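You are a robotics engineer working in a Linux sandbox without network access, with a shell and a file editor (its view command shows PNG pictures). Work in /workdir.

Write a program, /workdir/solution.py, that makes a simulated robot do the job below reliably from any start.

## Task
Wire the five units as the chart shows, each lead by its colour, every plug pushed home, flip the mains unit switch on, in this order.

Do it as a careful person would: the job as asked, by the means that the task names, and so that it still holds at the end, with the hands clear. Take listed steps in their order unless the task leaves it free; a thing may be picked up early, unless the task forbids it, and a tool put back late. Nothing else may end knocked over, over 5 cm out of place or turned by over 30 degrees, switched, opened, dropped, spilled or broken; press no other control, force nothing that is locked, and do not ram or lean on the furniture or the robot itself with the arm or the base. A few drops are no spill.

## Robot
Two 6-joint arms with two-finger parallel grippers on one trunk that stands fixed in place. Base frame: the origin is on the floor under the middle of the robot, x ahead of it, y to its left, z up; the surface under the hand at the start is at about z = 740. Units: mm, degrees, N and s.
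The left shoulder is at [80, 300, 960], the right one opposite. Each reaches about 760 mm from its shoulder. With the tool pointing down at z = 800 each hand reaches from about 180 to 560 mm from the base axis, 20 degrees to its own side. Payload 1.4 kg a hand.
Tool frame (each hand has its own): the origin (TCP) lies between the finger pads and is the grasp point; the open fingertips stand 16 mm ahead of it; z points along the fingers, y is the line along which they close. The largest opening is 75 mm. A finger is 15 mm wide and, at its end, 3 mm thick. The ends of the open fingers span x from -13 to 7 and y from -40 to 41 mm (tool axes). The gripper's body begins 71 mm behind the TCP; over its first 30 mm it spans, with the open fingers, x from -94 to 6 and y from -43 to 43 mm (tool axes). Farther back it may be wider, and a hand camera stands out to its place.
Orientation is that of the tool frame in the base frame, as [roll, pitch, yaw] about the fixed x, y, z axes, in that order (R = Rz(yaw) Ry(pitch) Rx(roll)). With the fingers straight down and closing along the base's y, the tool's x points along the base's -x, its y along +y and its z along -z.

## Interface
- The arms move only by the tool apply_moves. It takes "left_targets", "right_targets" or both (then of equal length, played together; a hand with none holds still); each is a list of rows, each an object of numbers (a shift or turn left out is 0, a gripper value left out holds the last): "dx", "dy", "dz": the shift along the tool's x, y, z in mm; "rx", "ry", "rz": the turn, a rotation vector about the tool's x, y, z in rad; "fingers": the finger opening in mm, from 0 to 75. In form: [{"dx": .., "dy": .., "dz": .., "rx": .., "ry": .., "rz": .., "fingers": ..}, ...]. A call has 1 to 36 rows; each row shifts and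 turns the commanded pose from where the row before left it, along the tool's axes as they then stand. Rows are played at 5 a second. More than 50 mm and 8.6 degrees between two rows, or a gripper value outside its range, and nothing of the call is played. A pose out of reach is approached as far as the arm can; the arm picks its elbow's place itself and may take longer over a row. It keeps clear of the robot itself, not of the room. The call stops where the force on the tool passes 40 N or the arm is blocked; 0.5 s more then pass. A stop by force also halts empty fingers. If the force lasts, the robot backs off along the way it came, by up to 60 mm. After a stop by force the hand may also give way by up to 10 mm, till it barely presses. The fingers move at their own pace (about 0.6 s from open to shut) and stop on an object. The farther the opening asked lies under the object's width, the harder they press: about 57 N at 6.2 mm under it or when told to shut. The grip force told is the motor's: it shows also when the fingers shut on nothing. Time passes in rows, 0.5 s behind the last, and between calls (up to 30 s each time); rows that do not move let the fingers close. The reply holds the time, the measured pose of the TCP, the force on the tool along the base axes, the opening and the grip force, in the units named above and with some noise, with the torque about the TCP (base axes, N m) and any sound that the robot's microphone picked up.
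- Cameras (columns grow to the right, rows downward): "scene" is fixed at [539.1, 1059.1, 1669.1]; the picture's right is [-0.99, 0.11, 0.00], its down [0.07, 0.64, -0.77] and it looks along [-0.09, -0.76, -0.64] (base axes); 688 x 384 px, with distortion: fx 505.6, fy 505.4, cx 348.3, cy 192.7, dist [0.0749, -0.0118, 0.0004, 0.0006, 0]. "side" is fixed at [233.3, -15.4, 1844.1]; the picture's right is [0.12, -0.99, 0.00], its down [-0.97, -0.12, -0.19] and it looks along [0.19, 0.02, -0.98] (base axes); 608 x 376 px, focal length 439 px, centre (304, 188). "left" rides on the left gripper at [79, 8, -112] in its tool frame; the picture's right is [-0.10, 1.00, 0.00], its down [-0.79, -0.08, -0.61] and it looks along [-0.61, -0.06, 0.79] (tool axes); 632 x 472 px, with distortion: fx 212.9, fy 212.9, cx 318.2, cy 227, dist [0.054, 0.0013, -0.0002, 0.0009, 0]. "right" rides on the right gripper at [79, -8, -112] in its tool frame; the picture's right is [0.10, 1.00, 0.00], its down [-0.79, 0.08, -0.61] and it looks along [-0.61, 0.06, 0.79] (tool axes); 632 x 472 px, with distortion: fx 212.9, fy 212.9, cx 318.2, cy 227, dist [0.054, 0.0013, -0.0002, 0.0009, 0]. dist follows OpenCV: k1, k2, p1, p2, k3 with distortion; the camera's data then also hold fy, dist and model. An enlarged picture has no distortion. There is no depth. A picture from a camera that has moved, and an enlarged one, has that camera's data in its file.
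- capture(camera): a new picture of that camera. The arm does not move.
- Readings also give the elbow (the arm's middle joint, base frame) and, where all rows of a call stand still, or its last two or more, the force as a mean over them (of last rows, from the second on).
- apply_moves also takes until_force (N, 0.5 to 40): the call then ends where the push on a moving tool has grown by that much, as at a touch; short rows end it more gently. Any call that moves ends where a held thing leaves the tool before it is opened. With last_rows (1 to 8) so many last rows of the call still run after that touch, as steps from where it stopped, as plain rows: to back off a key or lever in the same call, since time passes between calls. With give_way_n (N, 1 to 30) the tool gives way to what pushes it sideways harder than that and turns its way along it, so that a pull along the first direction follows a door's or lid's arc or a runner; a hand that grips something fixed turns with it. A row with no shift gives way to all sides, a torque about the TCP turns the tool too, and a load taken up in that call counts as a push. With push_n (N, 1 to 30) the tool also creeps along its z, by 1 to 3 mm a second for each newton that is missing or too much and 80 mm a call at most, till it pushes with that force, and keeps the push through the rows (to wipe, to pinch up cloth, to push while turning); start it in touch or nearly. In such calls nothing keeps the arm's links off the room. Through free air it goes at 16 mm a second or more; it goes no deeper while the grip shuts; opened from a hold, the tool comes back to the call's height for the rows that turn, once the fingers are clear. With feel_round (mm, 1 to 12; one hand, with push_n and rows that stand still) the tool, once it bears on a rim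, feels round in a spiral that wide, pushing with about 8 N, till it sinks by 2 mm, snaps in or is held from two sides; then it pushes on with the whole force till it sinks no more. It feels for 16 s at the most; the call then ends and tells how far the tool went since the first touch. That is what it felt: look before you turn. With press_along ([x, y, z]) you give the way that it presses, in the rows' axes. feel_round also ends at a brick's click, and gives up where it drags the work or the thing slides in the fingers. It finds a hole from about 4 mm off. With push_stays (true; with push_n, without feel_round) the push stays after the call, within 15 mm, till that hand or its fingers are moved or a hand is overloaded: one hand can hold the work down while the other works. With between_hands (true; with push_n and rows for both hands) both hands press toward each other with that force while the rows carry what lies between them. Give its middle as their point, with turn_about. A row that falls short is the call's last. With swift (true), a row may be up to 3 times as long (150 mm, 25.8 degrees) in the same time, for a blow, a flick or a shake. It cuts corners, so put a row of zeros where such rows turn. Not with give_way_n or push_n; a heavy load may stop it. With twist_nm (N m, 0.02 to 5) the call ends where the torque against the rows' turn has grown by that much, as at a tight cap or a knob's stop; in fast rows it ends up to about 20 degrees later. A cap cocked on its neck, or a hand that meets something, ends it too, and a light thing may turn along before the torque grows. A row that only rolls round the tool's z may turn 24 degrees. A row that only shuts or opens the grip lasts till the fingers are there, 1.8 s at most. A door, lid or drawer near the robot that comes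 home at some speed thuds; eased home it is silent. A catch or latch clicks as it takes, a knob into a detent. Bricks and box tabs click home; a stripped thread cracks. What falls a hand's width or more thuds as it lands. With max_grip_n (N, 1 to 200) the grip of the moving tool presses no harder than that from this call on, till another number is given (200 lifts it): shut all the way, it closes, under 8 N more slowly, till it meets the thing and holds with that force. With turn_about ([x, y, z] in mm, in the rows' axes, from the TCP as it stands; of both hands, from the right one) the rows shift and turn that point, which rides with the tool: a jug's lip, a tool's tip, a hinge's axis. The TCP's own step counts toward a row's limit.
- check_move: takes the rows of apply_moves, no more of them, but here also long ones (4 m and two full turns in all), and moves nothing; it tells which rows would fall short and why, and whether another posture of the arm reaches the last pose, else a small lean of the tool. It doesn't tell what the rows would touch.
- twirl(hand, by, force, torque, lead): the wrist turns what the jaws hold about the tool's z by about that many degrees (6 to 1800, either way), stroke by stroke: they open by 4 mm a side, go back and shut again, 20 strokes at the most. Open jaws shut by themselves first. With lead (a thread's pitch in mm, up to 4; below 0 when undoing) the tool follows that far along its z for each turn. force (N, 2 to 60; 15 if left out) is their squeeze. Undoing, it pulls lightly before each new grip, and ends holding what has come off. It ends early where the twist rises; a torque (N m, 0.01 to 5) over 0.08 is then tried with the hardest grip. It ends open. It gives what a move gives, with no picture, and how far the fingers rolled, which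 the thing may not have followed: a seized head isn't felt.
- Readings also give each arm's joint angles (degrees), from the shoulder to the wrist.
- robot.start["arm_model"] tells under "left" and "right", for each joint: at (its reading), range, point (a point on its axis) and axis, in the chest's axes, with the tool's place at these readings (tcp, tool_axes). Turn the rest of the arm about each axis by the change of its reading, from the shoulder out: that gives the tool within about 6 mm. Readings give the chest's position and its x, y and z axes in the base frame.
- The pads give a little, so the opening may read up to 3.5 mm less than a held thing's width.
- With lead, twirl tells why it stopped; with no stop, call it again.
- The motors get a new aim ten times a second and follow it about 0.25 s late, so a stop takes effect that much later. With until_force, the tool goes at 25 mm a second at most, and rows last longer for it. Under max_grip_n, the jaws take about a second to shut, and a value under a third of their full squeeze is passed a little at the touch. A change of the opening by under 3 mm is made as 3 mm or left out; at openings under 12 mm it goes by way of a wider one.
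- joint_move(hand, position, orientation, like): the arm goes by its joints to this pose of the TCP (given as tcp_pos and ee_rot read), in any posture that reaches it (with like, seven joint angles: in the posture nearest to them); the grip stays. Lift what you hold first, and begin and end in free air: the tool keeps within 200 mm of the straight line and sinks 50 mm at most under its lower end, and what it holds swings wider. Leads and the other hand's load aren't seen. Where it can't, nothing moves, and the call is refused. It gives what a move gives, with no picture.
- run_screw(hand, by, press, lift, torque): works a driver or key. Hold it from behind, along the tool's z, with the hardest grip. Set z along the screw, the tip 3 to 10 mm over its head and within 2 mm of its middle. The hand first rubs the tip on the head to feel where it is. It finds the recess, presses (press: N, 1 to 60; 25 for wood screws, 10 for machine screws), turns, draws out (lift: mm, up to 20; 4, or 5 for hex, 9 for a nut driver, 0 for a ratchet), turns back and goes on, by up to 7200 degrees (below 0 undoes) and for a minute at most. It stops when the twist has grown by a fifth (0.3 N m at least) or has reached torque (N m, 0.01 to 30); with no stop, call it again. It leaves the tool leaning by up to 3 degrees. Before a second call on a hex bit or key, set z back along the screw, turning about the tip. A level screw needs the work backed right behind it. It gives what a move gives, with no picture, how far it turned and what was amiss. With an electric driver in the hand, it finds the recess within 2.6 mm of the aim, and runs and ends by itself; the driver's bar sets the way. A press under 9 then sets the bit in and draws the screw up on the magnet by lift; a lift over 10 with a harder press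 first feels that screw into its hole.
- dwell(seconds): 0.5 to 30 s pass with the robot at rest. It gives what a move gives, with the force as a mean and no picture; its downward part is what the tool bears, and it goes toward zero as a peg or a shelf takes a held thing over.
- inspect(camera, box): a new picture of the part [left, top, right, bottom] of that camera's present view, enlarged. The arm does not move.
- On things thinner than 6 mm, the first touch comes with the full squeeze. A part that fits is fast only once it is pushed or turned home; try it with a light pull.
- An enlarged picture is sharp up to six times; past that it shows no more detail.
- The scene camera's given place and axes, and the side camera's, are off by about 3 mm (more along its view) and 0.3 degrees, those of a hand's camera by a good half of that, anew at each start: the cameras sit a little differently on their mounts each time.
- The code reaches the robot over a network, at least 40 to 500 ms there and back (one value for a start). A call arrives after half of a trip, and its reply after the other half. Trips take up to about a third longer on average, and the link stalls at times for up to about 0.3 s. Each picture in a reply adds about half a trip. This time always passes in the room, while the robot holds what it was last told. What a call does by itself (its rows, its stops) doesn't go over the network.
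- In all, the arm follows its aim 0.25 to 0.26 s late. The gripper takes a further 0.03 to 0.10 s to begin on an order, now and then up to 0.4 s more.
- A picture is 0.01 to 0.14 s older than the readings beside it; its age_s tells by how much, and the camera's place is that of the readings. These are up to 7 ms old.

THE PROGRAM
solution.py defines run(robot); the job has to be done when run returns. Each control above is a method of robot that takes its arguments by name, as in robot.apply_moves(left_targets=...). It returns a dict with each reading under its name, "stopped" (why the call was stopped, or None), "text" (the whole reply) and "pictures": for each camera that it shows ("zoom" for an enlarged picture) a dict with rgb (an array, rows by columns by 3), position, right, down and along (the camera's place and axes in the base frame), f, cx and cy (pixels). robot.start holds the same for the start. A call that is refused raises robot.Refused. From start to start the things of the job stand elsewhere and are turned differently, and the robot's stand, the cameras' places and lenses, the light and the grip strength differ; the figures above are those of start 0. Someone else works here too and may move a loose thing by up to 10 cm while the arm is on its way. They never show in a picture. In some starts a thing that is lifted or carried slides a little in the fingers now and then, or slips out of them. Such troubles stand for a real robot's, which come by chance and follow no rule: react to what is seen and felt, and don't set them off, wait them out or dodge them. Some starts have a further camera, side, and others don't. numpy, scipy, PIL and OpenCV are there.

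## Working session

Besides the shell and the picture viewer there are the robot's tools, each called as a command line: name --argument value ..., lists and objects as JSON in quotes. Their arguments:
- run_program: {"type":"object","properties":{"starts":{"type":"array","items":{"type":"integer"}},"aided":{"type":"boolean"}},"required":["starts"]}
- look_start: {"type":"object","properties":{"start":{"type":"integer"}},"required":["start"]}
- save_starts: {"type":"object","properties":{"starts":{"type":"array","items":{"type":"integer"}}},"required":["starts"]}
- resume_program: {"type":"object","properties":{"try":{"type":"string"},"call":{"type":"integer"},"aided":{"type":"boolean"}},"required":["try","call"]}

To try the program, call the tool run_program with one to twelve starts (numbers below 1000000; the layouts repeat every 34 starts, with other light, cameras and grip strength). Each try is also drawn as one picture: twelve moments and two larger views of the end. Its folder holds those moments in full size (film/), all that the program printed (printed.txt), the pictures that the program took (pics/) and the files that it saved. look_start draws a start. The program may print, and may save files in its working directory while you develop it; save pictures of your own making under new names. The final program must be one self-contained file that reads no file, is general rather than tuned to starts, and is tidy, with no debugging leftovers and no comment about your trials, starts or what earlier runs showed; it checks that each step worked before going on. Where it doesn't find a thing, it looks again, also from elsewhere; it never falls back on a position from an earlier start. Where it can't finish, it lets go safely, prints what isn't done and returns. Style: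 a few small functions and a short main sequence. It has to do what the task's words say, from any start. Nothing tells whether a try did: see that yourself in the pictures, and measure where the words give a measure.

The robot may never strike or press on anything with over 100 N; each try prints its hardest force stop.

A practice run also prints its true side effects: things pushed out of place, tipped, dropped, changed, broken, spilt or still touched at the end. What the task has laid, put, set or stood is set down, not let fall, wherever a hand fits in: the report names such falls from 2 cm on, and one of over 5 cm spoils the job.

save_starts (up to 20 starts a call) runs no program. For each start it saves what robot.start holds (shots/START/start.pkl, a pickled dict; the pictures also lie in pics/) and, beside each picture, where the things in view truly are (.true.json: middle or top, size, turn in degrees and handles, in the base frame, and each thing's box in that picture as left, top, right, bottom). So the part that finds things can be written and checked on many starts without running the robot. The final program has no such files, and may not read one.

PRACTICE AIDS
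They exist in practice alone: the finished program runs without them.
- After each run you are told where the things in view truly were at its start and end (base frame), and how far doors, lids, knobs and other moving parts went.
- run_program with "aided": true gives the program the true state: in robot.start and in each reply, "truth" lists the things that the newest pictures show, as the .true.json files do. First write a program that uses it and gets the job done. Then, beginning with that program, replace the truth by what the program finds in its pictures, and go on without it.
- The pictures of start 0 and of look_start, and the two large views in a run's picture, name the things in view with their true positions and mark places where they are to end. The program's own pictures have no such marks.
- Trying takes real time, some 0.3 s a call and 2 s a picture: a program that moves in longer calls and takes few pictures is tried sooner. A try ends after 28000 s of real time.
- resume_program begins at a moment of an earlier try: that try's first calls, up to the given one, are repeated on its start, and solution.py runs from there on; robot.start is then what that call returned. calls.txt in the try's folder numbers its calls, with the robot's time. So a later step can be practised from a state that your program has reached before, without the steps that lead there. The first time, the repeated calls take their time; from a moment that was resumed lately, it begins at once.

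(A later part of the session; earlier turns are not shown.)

run_program --starts '[2,3,5,6,7,10,14,18]' --aided true

```text
start 2: the program ran to its end; ended at 818 s after 411 calls; force stops 1, the hardest at 40 N; side effects: none; picture: runs/018_start2/film.png
truly, at the start (base frame, mm): yellow lead middle [486.0, 248.0, 744.0]; yellow plug middle [479.0, 361.0, 747.0], turned 4.0 degrees; yellow plug middle [493.0, 134.0, 747.0], turned -176.0 degrees; green lead middle [457.0, -88.0, 744.0]; green plug middle [466.0, 42.0, 747.0], turned -4.0 degrees; green plug middle [448.0, -219.0, 747.0], turned 176.0 degrees; white lead middle [420.0, 115.0, 743.0]; white plug middle [423.0, 250.0, 747.0], turned -1.0 degrees; white plug middle [417.0, -19.0, 747.0], turned 179.0 degrees; red lead middle [380.0, -163.0, 743.0]; red plug middle [365.0, -29.0, 747.0], turned 6.0 degrees; red plug middle [395.0, -296.0, 747.0], turned -174.0 degrees; blue lead middle [290.0, 99.0, 743.0]; blue plug middle [335.0, 272.0, 747.0], turned -14.0 degrees; blue plug middle [246.0, -73.0, 747.0], turned 166.0 degrees; mains unit switch middle [573.0, 49.0, 828.0], slid to 0.0 (shut 0.0, open 18.0)
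truly, at the end (base frame, mm): yellow lead middle [453.0, 270.0, 773.0]; yellow plug middle [516.0, 320.0, 780.0], turned -90.0 degrees; yellow plug middle [516.0, 234.0, 780.0], turned -89.0 degrees; green lead middle [450.0, -198.0, 773.0]; green plug middle [525.0, -154.0, 780.0], turned -90.0 degrees; green plug middle [525.0, -255.0, 780.0], turned -90.0 degrees; white lead middle [448.0, 140.0, 771.0]; white plug middle [514.0, 190.0, 780.0], turned -92.0 degrees; white plug middle [515.0, 64.0, 780.0], turned -90.0 degrees; red lead middle [445.0, -41.0, 767.0]; red plug middle [514.0, 16.0, 779.0], turned -89.0 degrees; red plug middle [514.0, -110.0, 779.0], turned -90.0 degrees; blue lead middle [436.0, 33.0, 769.0]; blue plug middle [516.0, 146.0, 780.0], turned -90.0 degrees; blue plug middle [516.0, -66.0, 780.0], turned -89.0 degrees; mains unit switch middle [573.0, 31.0, 828.0], slid to 18.0 (shut 0.0, open 18.0)
truly, parts that move: mains unit switch slides from 0 (shut) to 18 (open) mm: 0 at the start, 0 to 18 on the way, 18 at the end
0.1 -0.1  0.1]
339 t677 width 14.1
340 t677 held 0.87 [ 0.1  0.9  1.  -1.  -1.8 -0.2]
344 t686 fit 0.74 0.89 tip [-33.1   7.4 -18.9  -1.2   3.4  -0.1] dheld [-0.2 -0.4  0.   0.6 -0.2  0. ] [([472.0, 153.0, 762.0], -90.0, 86)]
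347 t693 slid 0.7400760826790169 0.8919710910804582
347 t693 fit 0.89 0.86 tip [-4.5  1.8 -3.8  0.7  0.2  0.7] dheld [ 0.9  0.7 -0.3  1.2 -0.2  0.8] [([500.0, 147.0, 776.0], -90.0, 89)]
348 t698   feel 3 3.3 [ 4.1  2.6  1.4  0.3 -0.5  0.4] [-3.4 -0.6 -0.2] set()
349 t703   feel 3 4.6 [ 5.4  2.   1.3  0.7 -0.3  0.4] [-0.8  0.2  1.3] set()
350 t705   feel 8 6.5 [ 8.5  4.2  1.9  0.3 -0.9  0.7] [-8.2  2.1 -1.6] set()
351 t708   feel 13 8.4 [11.7  5.2  3.2  0.6 -1.   0.9] [-11.4   0.8   0.3] set()
352 t710   push 16 12.3 [16.3  6.   3.7  0.3 -1.7  1.2] [-16.    1.3  -1.8] {'snap'} 
354 t713 HOME
364 t724 survey  ~y(456,232|-180 0.89) ~w(238,132|-80 1.24) b(244,-64|-130 1.56) ~b(490,134|20 0.40)
364 t724 == blue [244. -64.] -130 PULSE left [  0. -40.   0.] 
368 t732 hover 0.94 [  7.7 -21.7  12.1  -2.5  -1.6   0.8]
368 t732   lead -1.0 1.0
370 t737 hover 0.98 [ 0.4 -0.  -0.1 -3.2 -3.7  0.7]
371 t741 take 0 [ 3.  -2.  -1.1 -0.3 -0.2 -0.1]
372 t742 width 14.1
373 t742 held 0.85 [ 1.9  0.6  0.1 -0.3  0.6 -1.6]
377 t752 fit 0.87 0.64 tip [-27.6   8.4 -26.4   0.8   3.3   3.6] dheld [ 0.6  0.3 -0.1 -0.1 -0.1  0.2] [([516.0, 146.0, 780.0], -90.0, 90)]
380 t758 fit 0.92 0.79 tip [-7.   6.  -3.  -0.4  0.7 -4.2] dheld [-0.1 -0.4  0.1 -0.3 -0.   0.1] [([499.0, -58.0, 777.0], -93.0, 88)]
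381 t763   feel 3 -1.3 [-0.5  3.3  1.   0.5  0.1  0.3] [-6.2  4.6 -0.2] set()
382 t768   feel 3 2.0 [ 2.7  1.4  1.2 -0.1 -0.6  0.4] [-1.8 -0.9  0.1] set()
383 t770   feel 8 6.1 [ 8.1  3.6  1.8 -0.1 -1.1  0.8] [-6.5  0.   0.2] set()
384 t772   feel 13 7.9 [11.2  6.   2.7  0.6 -0.4  0.7] [-11.5   1.2  -0.3] set()
385 t775   push 16 11.6 [15.6  6.9  3.1  0.5 -1.2  1. ] [-11.5   0.4  -1.2] {'snap'} 
387 t777 HOME
395 t788 knob 0.87 11.4 9.1 [ 9.76 -7.75 18.59 -0.02 -5.03  0.52]
398 t796 knob grip [ 2.52 -0.41  8.89 -0.3  -0.7   0.17] 10.7
399 t798   slide 6 1.1 [-1.  -4.7  1.5 -0.7 -0.6 -0.6] [3.3 3.  2.7] None
400 t801   slide 10 10.4 [ -1.1 -16.4   2.5  -1.9  -0.9  -1.4] [3.3 4.8 0.9] None
401 t803   slide 14 17.4 [ -1.  -25.8   3.2  -2.1  -0.8  -1.4] [-1.8 11.6  0.1] None
402 t805   slide 18 18.5 [ -1.4 -28.7   3.6  -1.9  -0.5  -1.3] [-0.5 17.2  0.5] None
409 t814 knob 0.86 11.7 -8.7 [ 9.43 -7.87 18.39 -0.04 -5.1   0.51]
All plugs are home and the switch is on.
real 952

start 3: the program ran to its end; ended at 1309 s after 584 calls; force stops 1, the hardest at 45 N; side effects: none; picture: runs/018_start3/film.png
truly, at the start (base frame, mm): yellow lead middle [460.0, 147.0, 744.0]; yellow plug middle [491.0, 257.0, 747.0], turned -15.0 degrees; yellow plug middle [430.0, 38.0, 747.0], turned 164.0 degrees; green lead middle [472.0, -107.0, 744.0]; green plug middle [479.0, 23.0, 747.0], turned -3.0 degrees; green plug middle [465.0, -238.0, 747.0], turned 177.0 degrees; white lead middle [468.0, 264.0, 744.0]; white plug middle [436.0, 395.0, 747.0], turned 14.0 degrees; white plug middle [500.0, 134.0, 747.0], turned -165.0 degrees; red lead middle [336.0, -180.0, 744.0]; red plug middle [381.0, -53.0, 747.0], turned -20.0 degrees; red plug middle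 [293.0, -307.0, 747.0], turned 161.0 degrees; blue lead middle [380.0, -34.0, 743.0]; blue plug middle [410.0, 142.0, 747.0], turned -10.0 degrees; blue plug middle [350.0, -209.0, 747.0], turned 170.0 degrees; mains unit switch middle [573.0, 49.0, 828.0], slid to 0.0 (shut 0.0, open 18.0)
truly, at the end (base frame, mm): yellow lead middle [455.0, 271.0, 772.0]; yellow plug middle [517.0, 320.0, 780.0], turned -90.0 degrees; yellow plug middle [517.0, 234.0, 780.0], turned -90.0 degrees; green lead middle [453.0, -193.0, 775.0]; green plug middle [524.0, -154.0, 780.0], turned -90.0 degrees; green plug middle [525.0, -255.0, 780.0], turned -89.0 degrees; white lead middle [451.0, 123.0, 762.0]; white plug middle [515.0, 190.0, 780.0], turned -91.0 degrees; white plug middle [514.0, 64.0, 779.0], turned -90.0 degrees; red lead middle [447.0, -39.0, 786.0]; red plug middle [514.0, 16.0, 781.0], turned -86.0 degrees; red plug middle [515.0, -110.0, 780.0], turned -88.0 degrees; blue lead middle [470.0, 75.0, 776.0]; blue plug middle [515.0, 146.0, 780.0], turned -90.0 degrees; blue plug middle [516.0, -65.0, 780.0], turned -92.0 degrees; mains unit switch middle [573.0, 31.0, 828.0], slid to 18.0 (shut 0.0, open 18.0)
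truly, parts that move: mains unit switch slides from 0 (shut) to 18 (open) mm: 0 at the start, 0 to 18 on the way, 18 at the end
et() and): the arm was blocked; the comm
512 t1143 MISS
517 t1150 fit 0.74 0.86 tip [ -7.4 -70.7   5.1  -7.8  -1.3  -8.5] dheld [ 0.  -0.1 -0.3 -0.6  0.2 -0. ] [([492.0, 169.0, 785.0], -101.0, 89)]
520 t1156 fit 0.68 0.81 tip [ -4.2 -71.    3.5  -7.9  -2.1  -8.7] dheld [-0.3 -0.3 -0.1  0.1 -0.2 -0.1] [([496.0, 168.0, 784.0], -101.0, 89)]
521 t1163   feel 3 3.5 [  4.2 -64.5   5.6  -8.4  -3.   -9. ] [ -4.2 -12.5  -0.2] set()
522 t1168   feel 3 3.8 [  4.5 -64.4   5.4  -8.5  -2.3  -9.2] [ -7.9 -12.3  -1. ] set()
523 t1170   feel 8 3.5 [  5.5 -64.9   6.7  -8.6  -2.6  -9.2] [-10.3 -13.3  -1.7] set()
524 t1173   feel 13 3.5 [  6.7 -65.1   8.   -8.4  -3.1  -9.7] [-13.2 -11.5  -1. ] set()
524 t1173 MISS
yellow lead: the plug did not go in
538 t1195 survey  y(438,158|-30 1.50 !-1,-5,-6|1) ~y(474,290|40 1.12) ~g(490,-252|-50 0.50) ~w(230,220|90 1.17) ~r(480,46|170 0.85) ~b(486,18|110 1.08)
538 t1195 == yellow [438. 158.] -30 START left [  0. -40.   0.] 
541 t1204 hover 0.64 [  5.8  -3.6  18.8  14.7 -13.2  -2.5]
541 t1204   lead -1.0 1.0
543 t1212 hover 0.73 [ -3.2   1.6  -1.4  11.4 -18.    0.9]
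544 t1218 take 0 [ 0.3  0.7 -4.2  0.1 -0.3  0.3]
545 t1220 width 13.3
546 t1220 held 0.85 [-4.1  0.6 -1.8  3.4 -3.7  0.4]
550 t1229 fit 0.84 0.84 tip [-36.8  -0.5 -13.7   8.5   3.2  -3.4] dheld [ 0.6 -0.1  0.   0.4 -0.2  0.2] [([467.0, 235.0, 768.0], -94.0, 86)]
553 t1237 fit 0.85 0.88 tip [-4.7 -2.4 -2.3  3.7 -0.5  0.3] dheld [ 0.5 -0.3  0.1 -0.4  0.   0.1] [([498.0, 232.0, 778.0], -90.0, 90)]
554 t1242   feel 3 0.2 [ 0.9 -1.7  1.9 -0.6 -0.4 -0.2] [-3.5 -0.2  0. ] set()
555 t1247   feel 3 3.4 [ 4.1  0.4  1.2 -0.3 -0.9 -0.1] [-2.1 -0.1 -1.4] set()
556 t1249   feel 8 6.9 [ 8.9  0.1  2.1 -0.2 -1.2 -0.1] [-4.7  0.4 -1.8] set()
557 t1252   feel 13 9.5 [12.7  0.7  3.2 -0.2 -1.5  0. ] [-12.7   0.3  -0.2] set()
558 t1256   push 16 11.0 [15.   0.5  3.9 -0.3 -1.4  0.4] [-14.6   1.1  -0.8] set() 
559 t1259   push 19 13.7 [17.9  0.6  4.1 -0.3 -1.8  0.8] [-17.4   1.5  -2.8] {'snap'} 
561 t1262 HOME
569 t1274 knob 0.87 11.1 9.1 [11.25 -5.02  8.97 -6.03 -2.85  3.2 ]
572 t1286 knob grip [ 2.39 -0.4   8.5  -0.66 -0.81  0.72] 11.6
573 t1288   slide 6 5.1 [-1.2 -8.7  1.3 -2.3 -0.3  0.6] [-6.2  7.4  0.4] None
574 t1290   slide 10 17.5 [ -1.8 -23.5   2.6  -3.9  -0.7   0.2] [ 1.1  5.4 -1.3] None
575 t1293   slide 14 18.5 [ -2.3 -26.9   2.6  -3.3   0.4   0.9] [-0.9 13.4  1.6] None
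582 t1303 knob 0.85 11.4 -8.7 [11.44 -5.27  8.9  -6.1  -2.93  3.09]
All plugs are home and the switch is on.
real 1842

start 5: the program ran to its end; ended at 903 s after 511 calls; force stops 0; side effects: none; picture: runs/018_start5/film.png
truly, at the start (base frame, mm): yellow lead middle [380.0, 175.0, 744.0]; yellow plug middle [376.0, 289.0, 747.0], turned 2.0 degrees; yellow plug middle [384.0, 62.0, 747.0], turned -178.0 degrees; green lead middle [438.0, -232.0, 744.0]; green plug middle [433.0, -102.0, 747.0], turned 2.0 degrees; green plug middle [443.0, -363.0, 747.0], turned -178.0 degrees; white lead middle [353.0, 260.0, 743.0]; white plug middle [359.0, 395.0, 747.0], turned -2.0 degrees; white plug middle [348.0, 126.0, 747.0], turned 178.0 degrees; red lead middle [247.0, -38.0, 743.0]; red plug middle [236.0, 97.0, 747.0], turned 2.0 degrees; red plug middle [245.0, -172.0, 747.0], turned -178.0 degrees; blue lead middle [228.0, 107.0, 743.0]; blue plug middle [207.0, 283.0, 747.0], turned 7.0 degrees; blue plug middle [249.0, -70.0, 747.0], turned -173.0 degrees; mains unit switch middle [523.0, 49.0, 828.0], slid to 0.0 (shut 0.0, open 18.0)
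truly, at the end (base frame, mm): yellow lead middle [406.0, 267.0, 775.0]; yellow plug middle [466.0, 320.0, 780.0], turned -90.0 degrees; yellow plug middle [467.0, 234.0, 780.0], turned -90.0 degrees; green lead middle [402.0, -195.0, 773.0]; green plug middle [474.0, -154.0, 780.0], turned -90.0 degrees; green plug middle [474.0, -255.0, 780.0], turned -90.0 degrees; white lead middle [396.0, 120.0, 770.0]; white plug middle [464.0, 190.0, 779.0], turned -90.0 degrees; white plug middle [465.0, 64.0, 780.0], turned -90.0 degrees; red lead middle [396.0, -39.0, 769.0]; red plug middle [465.0, 16.0, 780.0], turned -90.0 degrees; red plug middle [464.0, -110.0, 779.0], turned -90.0 degrees; blue lead middle [386.0, 32.0, 771.0]; blue plug middle [466.0, 146.0, 781.0], turned -90.0 degrees; blue plug middle [466.0, -66.0, 780.0], turned -90.0 degrees; mains unit switch middle [523.0, 31.0, 828.0], slid to 18.0 (shut 0.0, open 18.0)
truly, parts that move: mains unit switch slides from 0 (shut) to 18 (open) mm: 0 at the start, 0 to 18 on the way, 18 at the end
 2.6  3.3  0.5 -0.5  0.5] [-5.3 -1.7  0. ] set()
429 t762   feel 3 0.4 [ 1.1 -0.3  3.6  0.3 -0.5  0.2] [-4.5 -0.4 -2.5] set()
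430 t764   feel 8 5.9 [ 7.9 -0.9  2.4  0.9 -0.9 -0.6] [-5.1  0.  -1.5] set()
431 t766   feel 13 9.3 [12.5 -1.1  2.8  0.4 -1.1 -0.6] [-9.1 -0.1 -2. ] set()
432 t769   push 16 12.8 [16.8 -0.8  3.5  0.5 -1.5 -1.1] [-15.3  -0.4  -3.2] {'snap'} 
434 t771 HOME
444 t781 survey  ~y(386,262|-130 1.06) ~w(206,218|110 1.25) ~r(366,-30|-90 0.82) b(212,148|120 1.56) ~b(386,-50|-180 0.84)
444 t781 == blue [212. 148.] 120 STEP right [ 13.43 -39.8   -4.89] (array([355.53, 186.53]), 20, '')
448 t789 hover 0.98 [ 6.1  0.7 12.6  1.4  4.5 -3.6]
448 t789   lead -1.0 1.0
450 t794 hover 1.0 [ 0.9  0.2 -0.1  2.   4.2 -0. ]
451 t797 take 0 [ 2.7  2.6 -0.1  0.7 -0.5  0.2]
452 t798 width 14.4
457 t809 REFUSED
464 t816 survey  ~y(614,398|0 1.48) ~w(258,132|-60 1.39) ~r(438,36|0 0.44) b(364,194|60 1.37) ~b(356,64|-90 0.87)
464 t816 == blue [364. 194.] 60 STEP left [  0. -40.   0.] 
467 t823 hover 0.97 [-2.1 -6.2  4.9 -2.  -4.5  3.4]
467 t823   lead -1.0 1.0
469 t827 hover 0.97 [-1.2  2.6 -1.2 -1.3 -4.6  0.1]
470 t830 take 0 [ 1.6 -3.2  1.1 -0.  -0.3  0. ]
471 t831 width 14.4
472 t831 held 0.82 [-1.   0.3 -0.3 -0.9 -0.3 -0.7]
476 t839 fit 0.86 0.81 tip [-31.4   3.1 -10.2   3.5   1.2  -4.4] dheld [ 0.2 -0.2 -0.6 -0.4  0.3 -0. ] [([424.0, 151.0, 770.0], -94.0, 88)]
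479 t845 fit 0.81 0.8 tip [-5.8  0.3 -0.1 -0.6 -0.9  0.3] dheld [ 0.   0.   0.6  0.6 -1.  -0. ] [([450.0, 147.0, 779.0], -89.0, 89)]
480 t849   feel 3 1.7 [ 2.5  0.3  1.9 -0.1 -0.6  0.3] [-1.6  0.6  0.9] set()
481 t853   feel 3 2.5 [ 3.3  0.2  1.7 -0.  -0.4  0.2] [-7.2  3.4  0.7] set()
482 t856   feel 8 5.4 [ 7.4  1.1  2.6 -0.5 -1.   0.5] [-9.   1.4  0.7] set()
483 t858   feel 13 7.0 [10.2  1.1  3.5 -0.4 -1.3  0.8] [-14.7   0.5   0.9] set()
484 t861   push 16 8.0 [12.   1.   4.  -0.  -1.1  1. ] [-15.6   1.9  -0.6] set() 
485 t864   push 19 11.2 [15.4  1.5  4.2 -0.3 -1.5  0.6] [-16.    0.9  -1.3] {'snap'} 
487 t866 HOME
495 t876 knob 0.84 11.2 9.1 [ 7.34 -3.4   5.3  -4.89 -2.37  3.94]
498 t884 knob grip [ 1.84 -2.07  7.54 -1.09 -0.63  0.7 ] 11.5
499 t887   slide 6 2.9 [-1.  -6.5  1.2 -1.9 -0.   1.1] [-2.5  5.   1.4] None
500 t889   slide 10 16.3 [ -1.6 -22.3   1.9  -4.5  -0.6   0.4] [-2.1  7.7 -0.8] None
501 t891   slide 14 16.8 [ -2.  -25.2   2.5  -3.7   0.3   1.1] [-0.1 11.7  0.7] None
508 t899 knob 0.84 11.2 -8.8 [ 6.81 -3.99  5.33 -4.86 -2.24  3.95]
All plugs are home and the switch is on.
real 1086

start 6: the program ran to its end; ended at 758 s after 385 calls; force stops 0; side effects: none; picture: runs/018_start6/film.png
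truly, at the start (base frame, mm): yellow lead middle [378.0, 82.0, 744.0]; yellow plug middle [392.0, 195.0, 747.0], turned -7.0 degrees; yellow plug middle [365.0, -31.0, 747.0], turned 173.0 degrees; green lead middle [391.0, -252.0, 744.0]; green plug middle [368.0, -124.0, 747.0], turned 10.0 degrees; green plug middle [414.0, -382.0, 747.0], turned -170.0 degrees; white lead middle [316.0, 84.0, 743.0]; white plug middle [314.0, 218.0, 747.0], turned 1.0 degrees; white plug middle [317.0, -51.0, 747.0], turned -179.0 degrees; red lead middle [264.0, -201.0, 747.0]; red plug middle [221.0, -72.0, 747.0], turned 15.0 degrees; red plug middle [289.0, -332.0, 747.0], turned -165.0 degrees; blue lead middle [266.0, -33.0, 743.0]; blue plug middle [269.0, 145.0, 747.0], turned -1.0 degrees; blue plug middle [263.0, -211.0, 747.0], turned 179.0 degrees; mains unit switch middle [523.0, -51.0, 828.0], slid to 0.0 (shut 0.0, open 18.0)
truly, at the end (base frame, mm): yellow lead middle [406.0, 167.0, 775.0]; yellow plug middle [467.0, 220.0, 780.0], turned -90.0 degrees; yellow plug middle [467.0, 134.0, 780.0], turned -90.0 degrees; green lead middle [401.0, -298.0, 772.0]; green plug middle [475.0, -254.0, 780.0], turned -90.0 degrees; green plug middle [475.0, -355.0, 780.0], turned -90.0 degrees; white lead middle [397.0, 18.0, 771.0]; white plug middle [465.0, 90.0, 780.0], turned -90.0 degrees; white plug middle [464.0, -36.0, 780.0], turned -90.0 degrees; red lead middle [395.0, -141.0, 772.0]; red plug middle [465.0, -84.0, 780.0], turned -91.0 degrees; red plug middle [464.0, -210.0, 780.0], turned -89.0 degrees; blue lead middle [384.0, -67.0, 773.0]; blue plug middle [465.0, 45.0, 780.0], turned -88.0 degrees; blue plug middle [466.0, -166.0, 780.0], turned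 -90.0 degrees; mains unit switch middle [523.0, -69.0, 828.0], slid to 18.0 (shut 0.0, open 18.0)
truly, parts that move: mains unit switch slides from 0 (shut) to 18 (open) mm: 0 at the start, 0 to 18 on the way, 18 at the end
ld [ 0.7 -0.3  0.5  0.  -0.2 -0.1] [([451.0, 47.0, 779.0], -90.0, 89)]
305 t610   feel 3 2.4 [ 3.1 -0.4  1.5 -0.  -0.7 -0.4] [0.1 2.6 0.5] set()
306 t614   feel 3 3.9 [ 4.6 -0.9  1.5  0.5 -0.3 -0.1] [-2.8  0.4  0.5] set()
307 t617   feel 8 6.3 [ 8.3 -1.1  1.3  0.1 -0.9 -0.4] [-11.2  -3.    0. ] set()
308 t619   feel 13 10.7 [13.9 -1.8  1.6  0.2 -1.5 -0.1] [-11.5  -0.5  -1.3] {'snap'}
310 t621 HOME
320 t633 survey  ~y(392,158|-130 0.92) ~w(220,-150|90 1.24) ~r(442,-72|0 0.46) b(262,-204|-110 1.54) ~b(380,-8|20 0.84)
320 t633 == blue [ 262. -204.] -110 PULSE right [  0.     0.   180.01] (array([ 331.8 , -165.69]), -40, '')
323 t640 hover 0.95 [-3.2 -5.8  4.2  1.1  3.   2.3]
323 t640   lead 1.0 0.0
325 t645 hover 0.92 [ 0.8 -0.9 -0.2  3.   2.6  0. ]
326 t649 take 0 [ 3.6  4.1 -0.2  0.3 -0.3 -0.1]
327 t650 width 14.1
339 t666 survey  ~y(392,156|-130 0.88) ~w(222,198|100 1.15) ~r(378,-128|110 0.82) b(338,-162|-50 1.52) ~b(374,6|-150 0.88)
339 t666 == blue [ 338. -162.] -50 PULSE right [  0. -40.   0.] 
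342 t673 hover 1.0 [-0.2 -6.4 -0.6 -1.8  0.  -0.9]
342 t673   lead -1.0 1.0
344 t678 hover 0.89 [0.4 0.7 0.7 0.9 1.1 0.3]
345 t681 take 0 [ 2.2  3.6  1.5  0.  -0.5 -0.1]
346 t682 width 14.1
347 t682 held 0.87 [-0.6 -0.  -1.1  0.4  2.4  0.1]
351 t691 fit 0.93 0.8 tip [-28.8   0.6   1.7  -0.8  -2.1  -0.3] dheld [ 0.3 -0.3 -0.1  0.2 -0.5  0.1] [([428.0, -165.0, 780.0], -90.0, 92)]
354 t697 fit 0.91 0.76 tip [-5.3 -0.7 -1.5  0.5 -0.8 -0.1] dheld [-0.1 -0.4 -0.2 -0.1  0.1  0. ] [([451.0, -166.0, 778.0], -90.0, 89)]
355 t702   feel 3 1.2 [ 1.9 -1.1  1.  -0.3 -0.6 -0. ] [-6.2 -2.4  0.5] set()
356 t706   feel 3 2.0 [ 2.7 -1.3  1.2 -0.1 -0.5 -0.1] [-2.6 -1.  -1.4] set()
357 t709   feel 8 4.7 [ 6.7 -1.3  1.5 -0.2 -1.2 -0.1] [-8.  -1.  -0.9] set()
358 t711   feel 13 6.4 [ 9.6 -1.3  2.  -0.2 -1.2 -0.4] [-12.8  -0.5  -0.5] set()
359 t714   push 16 10.3 [14.3 -1.2  2.5  0.1 -1.7 -0.8] [-11.9   0.   -3.9] {'snap'} 
361 t717 HOME
369 t727 knob 0.9 11.1 8.9 [ 5.66 -2.4  -7.37  1.18  1.31  0.44]
372 t736 knob grip [ 1.79  1.13  5.51  0.37 -0.6   0.01] 10.9
373 t738   slide 6 0.2 [ 1.3 -3.8 -0.3 -0.3 -0.3 -0.5] [0.4 4.4 0.9] None
374 t741   slide 10 2.9 [ 1.4 -8.9 -0.7 -0.8 -0.1 -0.8] [0.7 7.  0.4] None
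375 t743   slide 14 15.8 [  0.3 -24.2  -1.5  -2.8   0.3  -2.1] [0.5 9.3 2.1] None
376 t745   slide 18 16.4 [  1.1 -26.6  -2.   -1.8  -0.2  -1.1] [-1.3 12.5  0.5] None
383 t754 knob 0.9 11.0 -9.0 [ 5.78 -3.39 -7.37  1.18  1.19  0.2 ]
All plugs are home and the switch is on.
real 879

start 7: the program ran to its end; ended at 832 s after 457 calls; force stops 0; side effects: none; picture: runs/018_start7/film.png
truly, at the start (base frame, mm): yellow lead middle [438.0, 187.0, 744.0]; yellow plug middle [436.0, 301.0, 747.0], turned -2.0 degrees; yellow plug middle [443.0, 72.0, 747.0], turned -179.0 degrees; green lead middle [460.0, -147.0, 745.0]; green plug middle [451.0, -16.0, 747.0], turned 5.0 degrees; green plug middle [463.0, -277.0, 747.0], turned 179.0 degrees; white lead middle [456.0, 253.0, 743.0]; white plug middle [430.0, 385.0, 747.0], turned 10.0 degrees; white plug middle [480.0, 120.0, 747.0], turned -171.0 degrees; red lead middle [465.0, -171.0, 743.0]; red plug middle [516.0, -45.0, 747.0], turned -17.0 degrees; red plug middle [410.0, -295.0, 747.0], turned 160.0 degrees; blue lead middle [284.0, 26.0, 743.0]; blue plug middle [296.0, 204.0, 747.0], turned -4.0 degrees; blue plug middle [271.0, -152.0, 747.0], turned 176.0 degrees; mains unit switch middle [573.0, 49.0, 828.0], slid to 0.0 (shut 0.0, open 18.0)
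truly, at the end (base frame, mm): yellow lead middle [453.0, 275.0, 774.0]; yellow plug middle [517.0, 320.0, 780.0], turned -91.0 degrees; yellow plug middle [516.0, 234.0, 779.0], turned -87.0 degrees; green lead middle [450.0, -198.0, 773.0]; green plug middle [525.0, -154.0, 780.0], turned -90.0 degrees; green plug middle [525.0, -255.0, 780.0], turned -90.0 degrees; white lead middle [447.0, 120.0, 770.0]; white plug middle [514.0, 190.0, 780.0], turned -90.0 degrees; white plug middle [515.0, 64.0, 780.0], turned -90.0 degrees; red lead middle [446.0, -39.0, 768.0]; red plug middle [514.0, 16.0, 779.0], turned -90.0 degrees; red plug middle [513.0, -110.0, 780.0], turned -90.0 degrees; blue lead middle [435.0, 33.0, 769.0]; blue plug middle [515.0, 146.0, 780.0], turned -90.0 degrees; blue plug middle [516.0, -66.0, 780.0], turned -88.0 degrees; mains unit switch middle [573.0, 31.0, 828.0], slid to 18.0 (shut 0.0, open 18.0)
truly, parts that move: mains unit switch slides from 0 (shut) to 18 (open) mm: 0 at the start, 0 to 18 on the way, 18 at the end
1.0 [ 0.5 -0.5 -0.2  1.1  0.9 -0. ]
385 t706 take 0 [-0.8 -1.4 -2.2  0.2  0.2  0.1]
386 t707 width 14.4
387 t707 held 0.82 [ 1.8 -1.5  1.7 -0.3  0.7  0.9]
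391 t714 fit 0.82 0.88 tip [-33.9   5.7  -2.6  -1.   -1.5   0.6] dheld [-0.3 -0.2 -0.1 -0.1 -0.2 -0.1] [([470.0, 152.0, 777.0], -90.0, 90)]
394 t719 fit 0.82 0.81 tip [-5.5  0.8 -2.4 -0.2  0.2 -0.2] dheld [ 0.1 -0.  -0.   0.1  0.2 -0.2] [([499.0, 146.0, 778.0], -91.0, 89)]
395 t724   feel 3 2.4 [ 3.1  2.2  1.3  0.1 -0.7  0.3] [-2.6  1.1 -0.6] set()
396 t728   feel 3 3.5 [ 4.2  0.7  1.9 -0.1 -0.4  0. ] [-2.7  0.8 -2.6] set()
397 t730   feel 8 6.7 [ 8.7  2.2  1.4  0.1 -1.3  0.7] [-5.4  0.   0.1] set()
398 t732   feel 13 8.8 [12.   2.3  2.8  0.  -1.3  0.9] [-8.4 -0.7 -1.6] set()
399 t735   push 16 11.4 [15.4  2.8  3.1  0.  -1.5  0.9] [-14.2   1.3  -1.7] {'snap'} 
401 t738 HOME
411 t746 survey  ~y(436,256|150 0.97) ~w(240,-220|-80 1.20) ~r(416,-22|120 0.86) b(266,-78|-120 1.58) ~b(488,138|20 0.49)
411 t746 == blue [266. -78.] -120 PULSE left [  0. -40.   0.] 
415 t754 hover 0.95 [ 5.2 -5.1  8.2 -1.5  1.9 -0.8]
415 t754   lead -1.0 1.0
417 t758 hover 1.0 [ 1.9  1.5  0.8 -0.4  1.6  0.3]
418 t761 take 0 [ 2.2 -0.6 -2.9 -0.4 -0.  -0.1]
419 t762 width 14.1
420 t762 held 0.75 [ 0.9 -2.5  1.9 -0.8 -1.5 -2.1]
424 t772 slid 0.7307342991628253 0.8880884830810932
424 t772 fit 0.89 0.9 tip [-34.8   5.2  -5.6  -1.3   0.7   0.1] dheld [ 0.2  0.8  0.1 -0.3 -0.1  0.1] [([471.0, -61.0, 772.0], -88.0, 90)]
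427 t778 fit 0.87 0.75 tip [-3.1  0.2 -2.1 -1.1 -1.6  0.4] dheld [-0.1  0.  -0.   0.1  0.1  0.2] [([501.0, -65.0, 777.0], -88.0, 91)]
428 t783   feel 3 4.8 [ 5.5  0.7  1.3 -0.4 -1.   0.1] [-0.2 -1.9  0.1] set()
429 t787   feel 3 7.6 [ 8.3  0.8  1.4 -0.2 -0.5 -0. ] [-2.1  0.3  0.3] set()
430 t789   feel 8 10.0 [12.   1.5  1.9 -0.1 -0.9  0.4] [-4.8 -1.7  0.5] set()
431 t791   feel 13 14.1 [17.3  2.4  1.7 -0.1 -1.4  0.4] [-15.    3.2  -0.6] {'snap'}
433 t793 HOME
441 t803 knob 0.87 11.1 9.0 [10.51 -2.61 -2.31  0.62  0.54 -0.48]
444 t811 knob grip [ 2.37 -0.09  8.33 -0.22 -1.    0.25] 10.5
445 t814   slide 6 1.4 [-1.  -5.   0.8 -0.6 -0.1 -0.6] [2.  2.7 0.2] None
446 t816   slide 10 14.8 [ -1.5 -20.8   1.2  -2.5  -0.6  -2. ] [ 2.1  5.1 -0.5] None
447 t818   slide 14 15.8 [ -2.3 -24.2   1.7  -1.8  -0.   -1.5] [-1.6 15.  -0.2] None
448 t820   slide 18 15.6 [ -2.3 -25.8   2.6  -1.6  -0.   -1.5] [ 0.1 15.4  0.5] None
455 t829 knob 0.88 11.2 -8.9 [10.98 -2.85 -1.97  0.59  0.56 -0.51]
All plugs are home and the switch is on.
real 974

start 10: the program ran to its end; ended at 749 s after 425 calls; force stops 0; side effects: none; picture: runs/018_start10/film.png
truly, at the start (base frame, mm): yellow lead middle [394.0, 181.0, 744.0]; yellow plug middle [381.0, 294.0, 747.0], turned 7.0 degrees; yellow plug middle [408.0, 68.0, 747.0], turned -173.0 degrees; green lead middle [383.0, -46.0, 744.0]; green plug middle [373.0, 84.0, 747.0], turned 4.0 degrees; green plug middle [392.0, -177.0, 747.0], turned -176.0 degrees; white lead middle [338.0, 300.0, 743.0]; white plug middle [353.0, 434.0, 747.0], turned -7.0 degrees; white plug middle [322.0, 166.0, 747.0], turned 173.0 degrees; red lead middle [331.0, -146.0, 743.0]; red plug middle [341.0, -11.0, 747.0], turned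 -5.0 degrees; red plug middle [320.0, -280.0, 747.0], turned 175.0 degrees; blue lead middle [236.0, 95.0, 743.0]; blue plug middle [204.0, 271.0, 747.0], turned 10.0 degrees; blue plug middle [267.0, -80.0, 747.0], turned -170.0 degrees; mains unit switch middle [523.0, 49.0, 828.0], slid to 0.0 (shut 0.0, open 18.0)
truly, at the end (base frame, mm): yellow lead middle [406.0, 267.0, 774.0]; yellow plug middle [467.0, 320.0, 780.0], turned -90.0 degrees; yellow plug middle [466.0, 234.0, 780.0], turned -90.0 degrees; green lead middle [401.0, -198.0, 772.0]; green plug middle [475.0, -154.0, 780.0], turned -90.0 degrees; green plug middle [475.0, -255.0, 780.0], turned -90.0 degrees; white lead middle [395.0, 121.0, 771.0]; white plug middle [463.0, 190.0, 780.0], turned -90.0 degrees; white plug middle [465.0, 64.0, 780.0], turned -90.0 degrees; red lead middle [397.0, -38.0, 770.0]; red plug middle [464.0, 16.0, 780.0], turned -90.0 degrees; red plug middle [465.0, -110.0, 780.0], turned -90.0 degrees; blue lead middle [386.0, 32.0, 771.0]; blue plug middle [466.0, 146.0, 780.0], turned -89.0 degrees; blue plug middle [466.0, -66.0, 780.0], turned -90.0 degrees; mains unit switch middle [523.0, 31.0, 828.0], slid to 18.0 (shut 0.0, open 18.0)
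truly, parts that move: mains unit switch slides from 0 (shut) to 18 (open) mm: 0 at the start, 0 to 18 on the way, 18 at the end
0.5 -0.4 -0.1] [-3.5 -0.7  0.7] set()
343 t609   feel 8 6.1 [ 8.1 -1.6  3.3  0.1 -1.5 -0.7] [-5.6 -0.7  0.2] set()
344 t612   feel 13 8.2 [11.4 -2.5  4.3 -0.  -1.1 -0.4] [-11.8  -2.4   0.7] set()
345 t615   push 16 9.1 [13.1 -2.9  4.4 -0.7 -1.3 -0.4] [-16.9  -2.9   2.3] set() 
346 t617   push 19 12.7 [16.9 -3.   4.5  0.3 -1.7 -0.8] [-19.4  -4.3   0.4] {'snap'} 
348 t620 HOME
358 t629 survey  ~y(408,230|-170 0.94) ~w(210,120|-70 1.39) ~r(370,-30|-80 0.81) b(210,146|120 1.55) ~b(410,-52|-170 0.86)
358 t629 == blue [210. 146.] 120 STEP right [ 13.43 -39.8   -4.89] (array([355.32, 186.  ]), 20, '')
362 t637 hover 0.93 [ 7.3  7.9  5.6  0.1 -1.4 -2.6]
362 t637   lead -1.0 1.0
364 t642 hover 0.95 [-0.4  1.  -0.4  0.  -1.6 -0.1]
365 t645 take 0 [ 2.8  1.2  0.9  0.3 -0.2 -0.1]
366 t646 width 14.1
371 t656 REFUSED
378 t664 survey  ~y(630,302|10 1.40) ~w(516,380|-170 1.41) ~r(368,-26|-90 0.83) b(356,186|60 1.45) ~b(410,-52|-170 0.86)
378 t664 == blue [356. 186.] 60 STEP left [  0. -40.   0.] 
381 t670 hover 0.92 [-1.7  1.6  3.2  4.  -0.9  3.7]
381 t670   lead -1.0 1.0
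383 t674 hover 1.0 [-1.5 -2.1  1.3  1.  -0.2 -1. ]
384 t678 take 0 [ 2.  -3.6  1.8 -0.3 -0.5  0.1]
385 t679 width 14.1
386 t679 held 0.75 [ 0.6  0.2 -2.1 -0.2 -0.1 -1.1]
390 t687 fit 0.78 0.85 tip [-31.7   5.7  -8.1  -0.7   0.3   1.8] dheld [ 0.1  0.2  0.   0.1 -0.7  0.1] [([423.0, 151.0, 772.0], -86.0, 89)]
393 t693 fit 0.8 0.77 tip [-7.   0.3 -0.3 -0.1  0.6  0.1] dheld [ 0.   0.   0.   0.1 -0.9 -0. ] [([449.0, 146.0, 779.0], -88.0, 89)]
394 t697   feel 3 1.5 [ 2.3  0.7  2.1 -0.2 -0.5  0.1] [-2.1  0.4  1.7] set()
395 t701   feel 3 2.7 [ 3.5  0.7  2.1  0.1 -0.3  0.1] [-5.6  2.1  1.2] set()
396 t703   feel 8 5.4 [ 7.4  1.5  2.8  0.1 -1.1  0.3] [-8.8  1.2 -0.7] set()
397 t706   feel 13 6.7 [10.   1.8  3.8 -0.1 -1.1  0.7] [-13.1   1.    1. ] set()
398 t708   push 16 7.5 [11.5  2.5  4.3 -0.1 -1.1  0.6] [-16.1  -0.4   2.1] set() 
399 t711   push 19 11.3 [15.6  2.5  4.6 -0.2 -1.5  0.8] [-17.    1.5  -4.9] {'snap'} 
401 t714 HOME
409 t723 knob 0.89 11.4 9.0 [ 8.01 -6.28  4.33  0.57 -1.67 -1.73]
412 t731 knob grip [ 2.03 -1.82  6.18 -0.14 -0.6  -0.2 ] 10.9
413 t734   slide 6 4.0 [-0.7 -7.6  1.3 -0.6 -0.1 -1.5] [2.3 1.9 1.8] None
414 t736   slide 10 16.8 [ -1.  -22.8   2.   -2.3  -0.5  -2.7] [ 1.   5.9 -0.5] None
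415 t738   slide 14 17.4 [ -1.1 -25.8   2.9  -0.9  -0.2  -1.8] [ 0.9 11.9 -1. ] None
422 t746 knob 0.87 11.3 -9.1 [ 7.32 -7.87  4.26  0.62 -1.78 -1.87]
All plugs are home and the switch is on.
real 899

start 14: the program ran to its end; ended at 1187 s after 669 calls; force stops 3, the hardest at 42 N; side effects: none; picture: runs/018_start14/film.png
truly, at the start (base frame, mm): yellow lead middle [468.0, 50.0, 744.0]; yellow plug middle [465.0, 164.0, 747.0], turned 2.0 degrees; yellow plug middle [472.0, -63.0, 747.0], turned -178.0 degrees; green lead middle [469.0, -316.0, 744.0]; green plug middle [452.0, -185.0, 747.0], turned 17.0 degrees; green plug middle [492.0, -446.0, 747.0], turned -174.0 degrees; white lead middle [368.0, 84.0, 743.0]; white plug middle [349.0, 217.0, 747.0], turned 8.0 degrees; white plug middle [387.0, -50.0, 747.0], turned -172.0 degrees; red lead middle [435.0, -345.0, 743.0]; red plug middle [388.0, -218.0, 747.0], turned 20.0 degrees; red plug middle [482.0, -471.0, 747.0], turned -160.0 degrees; blue lead middle [310.0, -132.0, 743.0]; blue plug middle [276.0, 42.0, 747.0], turned 11.0 degrees; blue plug middle [343.0, -308.0, 747.0], turned -169.0 degrees; mains unit switch middle [573.0, -51.0, 828.0], slid to 0.0 (shut 0.0, open 18.0)
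truly, at the end (base frame, mm): yellow lead middle [456.0, 167.0, 776.0]; yellow plug middle [517.0, 220.0, 780.0], turned -90.0 degrees; yellow plug middle [517.0, 134.0, 780.0], turned -90.0 degrees; green lead middle [452.0, -307.0, 793.0]; green plug middle [525.0, -254.0, 780.0], turned -89.0 degrees; green plug middle [525.0, -355.0, 780.0], turned -90.0 degrees; white lead middle [447.0, 19.0, 771.0]; white plug middle [515.0, 90.0, 780.0], turned -90.0 degrees; white plug middle [515.0, -36.0, 780.0], turned -90.0 degrees; red lead middle [447.0, -150.0, 769.0]; red plug middle [514.0, -84.0, 779.0], turned 92.0 degrees; red plug middle [514.0, -209.0, 779.0], turned 76.0 degrees; blue lead middle [447.0, -67.0, 760.0]; blue plug middle [515.0, 47.0, 780.0], turned -92.0 degrees; blue plug middle [516.0, -166.0, 780.0], turned -89.0 degrees; mains unit switch middle [573.0, -69.0, 828.0], slid to 18.0 (shut 0.0, open 18.0)
truly, parts that move: mains unit switch slides from 0 (shut) to 18 (open) mm: 0 at the start, 0 to 18 on the way, 18 at the end
ed; the comm
589 t1051   push 30 30.3 [30.3  0.3  4.  -0.5 -0.9  0.6] [-3.3  1.7 -1.7] {'snap'} and): the arm was blocked; the comm
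591 t1053 HOME
601 t1062 survey  ~y(462,116|-180 1.01) g(322,-228|130 1.55) ~w(234,-236|-70 1.42) ~r(416,-148|-120 0.83) ~b(466,-20|-110 0.95)
601 t1062 == green [ 322. -228.] 130 MOTOR right [0. 0. 0.] (array([ 404.51, -228.  ]), 0, '')
604 t1069 hover 0.93 [ 3.2 -3.6 -0.2 -1.4  5.7  4.4]
604 t1069   lead -1.0 1.0
606 t1074 hover 0.93 [1.2 1.  0.5 0.  3.2 0.1]
607 t1078 take 0 [ 3.6 -0.4  0.1 -0.1 -0.1  0. ]
608 t1079 width 13.2
620 t1096 survey  ~y(460,168|40 1.00) g(406,-228|30 1.59) ~g(386,-238|-150 0.83) ~w(236,-234|-70 1.43) ~r(416,-148|-120 0.84) ~b(466,-20|-110 0.92)
620 t1096 == green [ 406. -228.] 30 MOTOR right [  0. -40.   0.] 
623 t1102 hover 0.92 [ 6.2  3.9 -5.3 22.9 14.4 -0.3]
623 t1102   lead -1.0 0.75
625 t1107 hover 0.98 [  1.5  -1.7   0.7 -15.9  -7.4   0. ]
626 t1111 take 0 [-2.6 -0.5  0.9  0.7  0.4  0.1]
627 t1112 width 14.0
628 t1112 held 0.88 [ 4.1  0.1 -0.6 28.8  1.6 -0.4]
632 t1120 fit 0.84 0.86 tip [-35.   -2.    8.6  28.7  -2.9   0.1] dheld [ 0.3 -0.3 -0.2  0.7  0.  -0.1] [([460.0, -256.0, 787.0], -89.0, 92)]
635 t1126 fit 0.84 0.92 tip [-6.4 -1.2 -4.8 29.2  2.3 -0.9] dheld [ 0.1 -0.  -0.4 -0.4 -0.  -0.1] [([488.0, -255.0, 775.0], -91.0, 89)]
636 t1130   feel 3 2.3 [ 3.  -1.3  1.7  0.1 -0.9 -0.1] [-1.6 -1.2 -2.8] set()
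637 t1134   feel 3 5.4 [ 6.2 -0.   0.1  0.1 -0.9  0.2] [-2.1 -1.  -1.6] set()
638 t1136   feel 8 11.3 [13.3 -1.   0.5  0.1 -1.6 -0.4] [-4.9 -0.8 -4.7] set()
639 t1138   feel 13 18.6 [21.8 -1.5  1.3  0.1 -2.1 -0.4] [-7.  -0.2 -5.3] set()
640 t1141   push 16 21.8 [25.8 -1.3  2.4  0.4 -1.5 -0.3] [-10.9  -0.5  -2.4] set() 
641 t1144   push 19 27.1 [31.4 -0.8  2.3  0.5 -2.  -0.7] [-16.1  -0.4  -4.1] set() 
642 t1147   push 22 31.5 [35.7 -1.5  2.5  0.3 -2.1 -0.3] [-14.8   0.3  -1.6] {'snap'} 
644 t1149 HOME
652 t1159 knob 0.9 11.3 8.8 [  9.85  -1.52 -11.69   0.     2.24   0.38]
655 t1167 knob grip [ 3.18  2.    8.72  0.65 -0.91  0.  ] 10.8
656 t1169   slide 6 2.2 [ 1.4 -5.8  0.2 -1.  -0.2 -0.4] [-2.6  2.8  1.1] None
657 t1171   slide 10 15.3 [  1.3 -21.3   0.   -2.7   0.3  -1.4] [-3.2  2.9  1.3] None
658 t1173   slide 14 16.9 [  1.  -25.3  -0.9  -2.3  -0.2  -0.8] [-1.3 11.1  1.2] None
659 t1175   slide 18 16.6 [  1.5 -26.8  -1.   -2.1  -0.1  -0.8] [-1.  15.3  0. ] None
666 t1184 knob 0.94 11.2 -8.9 [  9.61  -0.44 -11.95   0.08   2.22   0.67]
All plugs are home and the switch is on.
real 1527

start 18: the program ran to its end; ended at 796 s after 446 calls; force stops 0; side effects: none; picture: runs/018_start18/film.png
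truly, at the start (base frame, mm): yellow lead middle [392.0, 243.0, 744.0]; yellow plug middle [384.0, 356.0, 747.0], turned 2.0 degrees; yellow plug middle [392.0, 129.0, 747.0], turned -178.0 degrees; green lead middle [439.0, -229.0, 746.0]; green plug middle [392.0, -107.0, 747.0], turned 27.0 degrees; green plug middle [509.0, -341.0, 747.0], turned -153.0 degrees; white lead middle [371.0, 100.0, 743.0]; white plug middle [378.0, 235.0, 747.0], turned -3.0 degrees; white plug middle [364.0, -34.0, 747.0], turned 177.0 degrees; red lead middle [416.0, -115.0, 743.0]; red plug middle [409.0, 19.0, 747.0], turned 3.0 degrees; red plug middle [423.0, -249.0, 747.0], turned -177.0 degrees; blue lead middle [256.0, 114.0, 743.0]; blue plug middle [232.0, 290.0, 747.0], turned 8.0 degrees; blue plug middle [280.0, -63.0, 747.0], turned -172.0 degrees; mains unit switch middle [523.0, 49.0, 828.0], slid to 0.0 (shut 0.0, open 18.0)
truly, at the end (base frame, mm): yellow lead middle [408.0, 265.0, 771.0]; yellow plug middle [466.0, 320.0, 780.0], turned -90.0 degrees; yellow plug middle [467.0, 234.0, 780.0], turned -89.0 degrees; green lead middle [401.0, -207.0, 771.0]; green plug middle [475.0, -154.0, 780.0], turned -90.0 degrees; green plug middle [475.0, -255.0, 780.0], turned -90.0 degrees; white lead middle [397.0, 119.0, 769.0]; white plug middle [464.0, 190.0, 780.0], turned -90.0 degrees; white plug middle [465.0, 64.0, 780.0], turned -90.0 degrees; red lead middle [396.0, -40.0, 767.0]; red plug middle [464.0, 16.0, 779.0], turned -91.0 degrees; red plug middle [465.0, -110.0, 780.0], turned -90.0 degrees; blue lead middle [385.0, 40.0, 767.0]; blue plug middle [466.0, 146.0, 780.0], turned -90.0 degrees; blue plug middle [466.0, -66.0, 780.0], turned -91.0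 degrees; mains unit switch middle [523.0, 31.0, 828.0], slid to 18.0 (shut 0.0, open 18.0)
truly, parts that move: mains unit switch slides from 0 (shut) to 18 (open) mm: 0 at the start, 0 to 18 on the way, 18 at the end
 0.] (array([327.57, -80.  ]), 0, '')
361 t646 hover 1.0 [ 3.4 -3.5 12.7  0.1  0.  -6.2]
361 t646   lead -1.0 1.0
363 t650 hover 1.0 [ 0.1  0.4 -0.3 -3.3  0.5 -0.2]
364 t654 take 0 [ 0.4 -0.3 -1.6 -0.6 -0.2  0.1]
365 t654 width 14.0
377 t672 survey  ~y(394,230|-180 1.11) ~w(208,208|110 1.23) ~r(438,34|10 0.41) b(332,-78|-20 1.52) ~b(368,98|-140 0.85)
377 t672 == blue [332. -78.] -20 PULSE left [  0. -20.   0.] (array([ 387.57, -107.06]), 0, '')
381 t680 hover 0.96 [-1.1 -3.1 11.2  0.1 -0.5 -9. ]
381 t680   lead -1.0 1.0
383 t684 hover 0.94 [ 0.1  0.3  0.1 -0.1 -0.6 -0.1]
384 t688 take 0 [-1.4 -0.6 -1.4 -0.5 -0.2  0.2]
385 t689 width 14.3
397 t705 survey  ~y(394,230|-180 1.10) ~w(208,208|110 1.24) ~r(438,34|10 0.42) b(388,-108|-20 1.56) ~b(378,78|-120 0.85)
397 t705 == blue [ 388. -108.] -20 PULSE right [  0. -40.   0.] 
401 t712 hover 0.96 [ 4.2 -0.1  6.2 -1.3 -1.2 -4.8]
401 t712   lead -1.0 1.0
403 t716 hover 0.98 [-0.1 -0.1  0.7 -1.  -1.4  0. ]
404 t720 take 0 [ 0.9  3.3 -2.9  0.1 -0.1 -0.1]
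405 t721 width 14.0
406 t721 held 0.77 [-0.6 -0.   2.4  0.2  0.   0.5]
410 t728 fit 0.75 0.85 tip [-32.5  -0.6  -7.1   0.3  -0.8   2. ] dheld [-0.5  0.1 -0.1  0.5 -0.3  0.1] [([423.0, -67.0, 772.0], -89.0, 90)]
413 t734 fit 0.79 0.82 tip [-6.3 -1.4 -1.7  0.6 -0.3  0.1] dheld [-0.   0.4  0.3  0.1 -0.   0.1] [([449.0, -67.0, 778.0], -90.0, 89)]
414 t738   feel 3 2.3 [ 3.  -0.5  1.3  0.1 -0.5 -0.2] [-3.6 -0.1  1.2] set()
415 t742   feel 3 2.9 [ 3.6 -0.5  1.4  0.1 -0.2 -0.2] [-2.4 -0.5  0.2] set()
416 t744   feel 8 5.4 [ 7.4 -1.   1.9  0.3 -0.9 -0.3] [-8.5 -2.1 -1.5] set()
417 t747   feel 13 7.1 [10.3 -1.1  2.3 -0.  -0.9 -0.5] [-13.3  -0.7  -0.5] set()
418 t750   push 16 7.9 [11.9 -1.6  2.3  0.1 -1.  -0.3] [-15.2  -1.    1.7] set() 
419 t753   push 19 11.2 [15.4 -0.8  2.5  0.5 -1.6 -1.3] [-13.2  -0.8  -1.2] {'snap'} 
421 t755 HOME
429 t765 knob 0.87 11.0 9.0 [ 7.2  -3.04  3.47  1.09 -1.63 -1.61]
432 t773 knob grip [ 1.75 -0.4   6.41 -0.22 -0.9   0.04] 10.8
433 t775   slide 6 0.3 [-0.4 -3.9  0.9 -0.1 -0.1 -1.2] [ 1.8  4.9 -0.2] None
434 t777   slide 10 2.0 [-0.5 -8.   1.5 -0.4 -0.2 -1.5] [3.7 5.5 0.2] None
435 t780   slide 14 14.7 [ -1.  -23.1   1.9  -2.3  -0.8  -2.9] [ 1.1  9.  -1. ] None
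436 t782   slide 18 15.5 [ -1.  -25.7   2.2  -1.1  -0.4  -2.2] [ 0.4 15.   0.9] None
437 t784   slide 22 15.4 [ -0.8 -25.6   2.5  -0.7  -0.5  -2. ] [ 5.  10.5 -0.1] None
444 t792 knob 0.87 10.9 -8.9 [ 7.12 -3.04  3.59  1.05 -1.64 -1.66]
All plugs are home and the switch is on.
real 962
```

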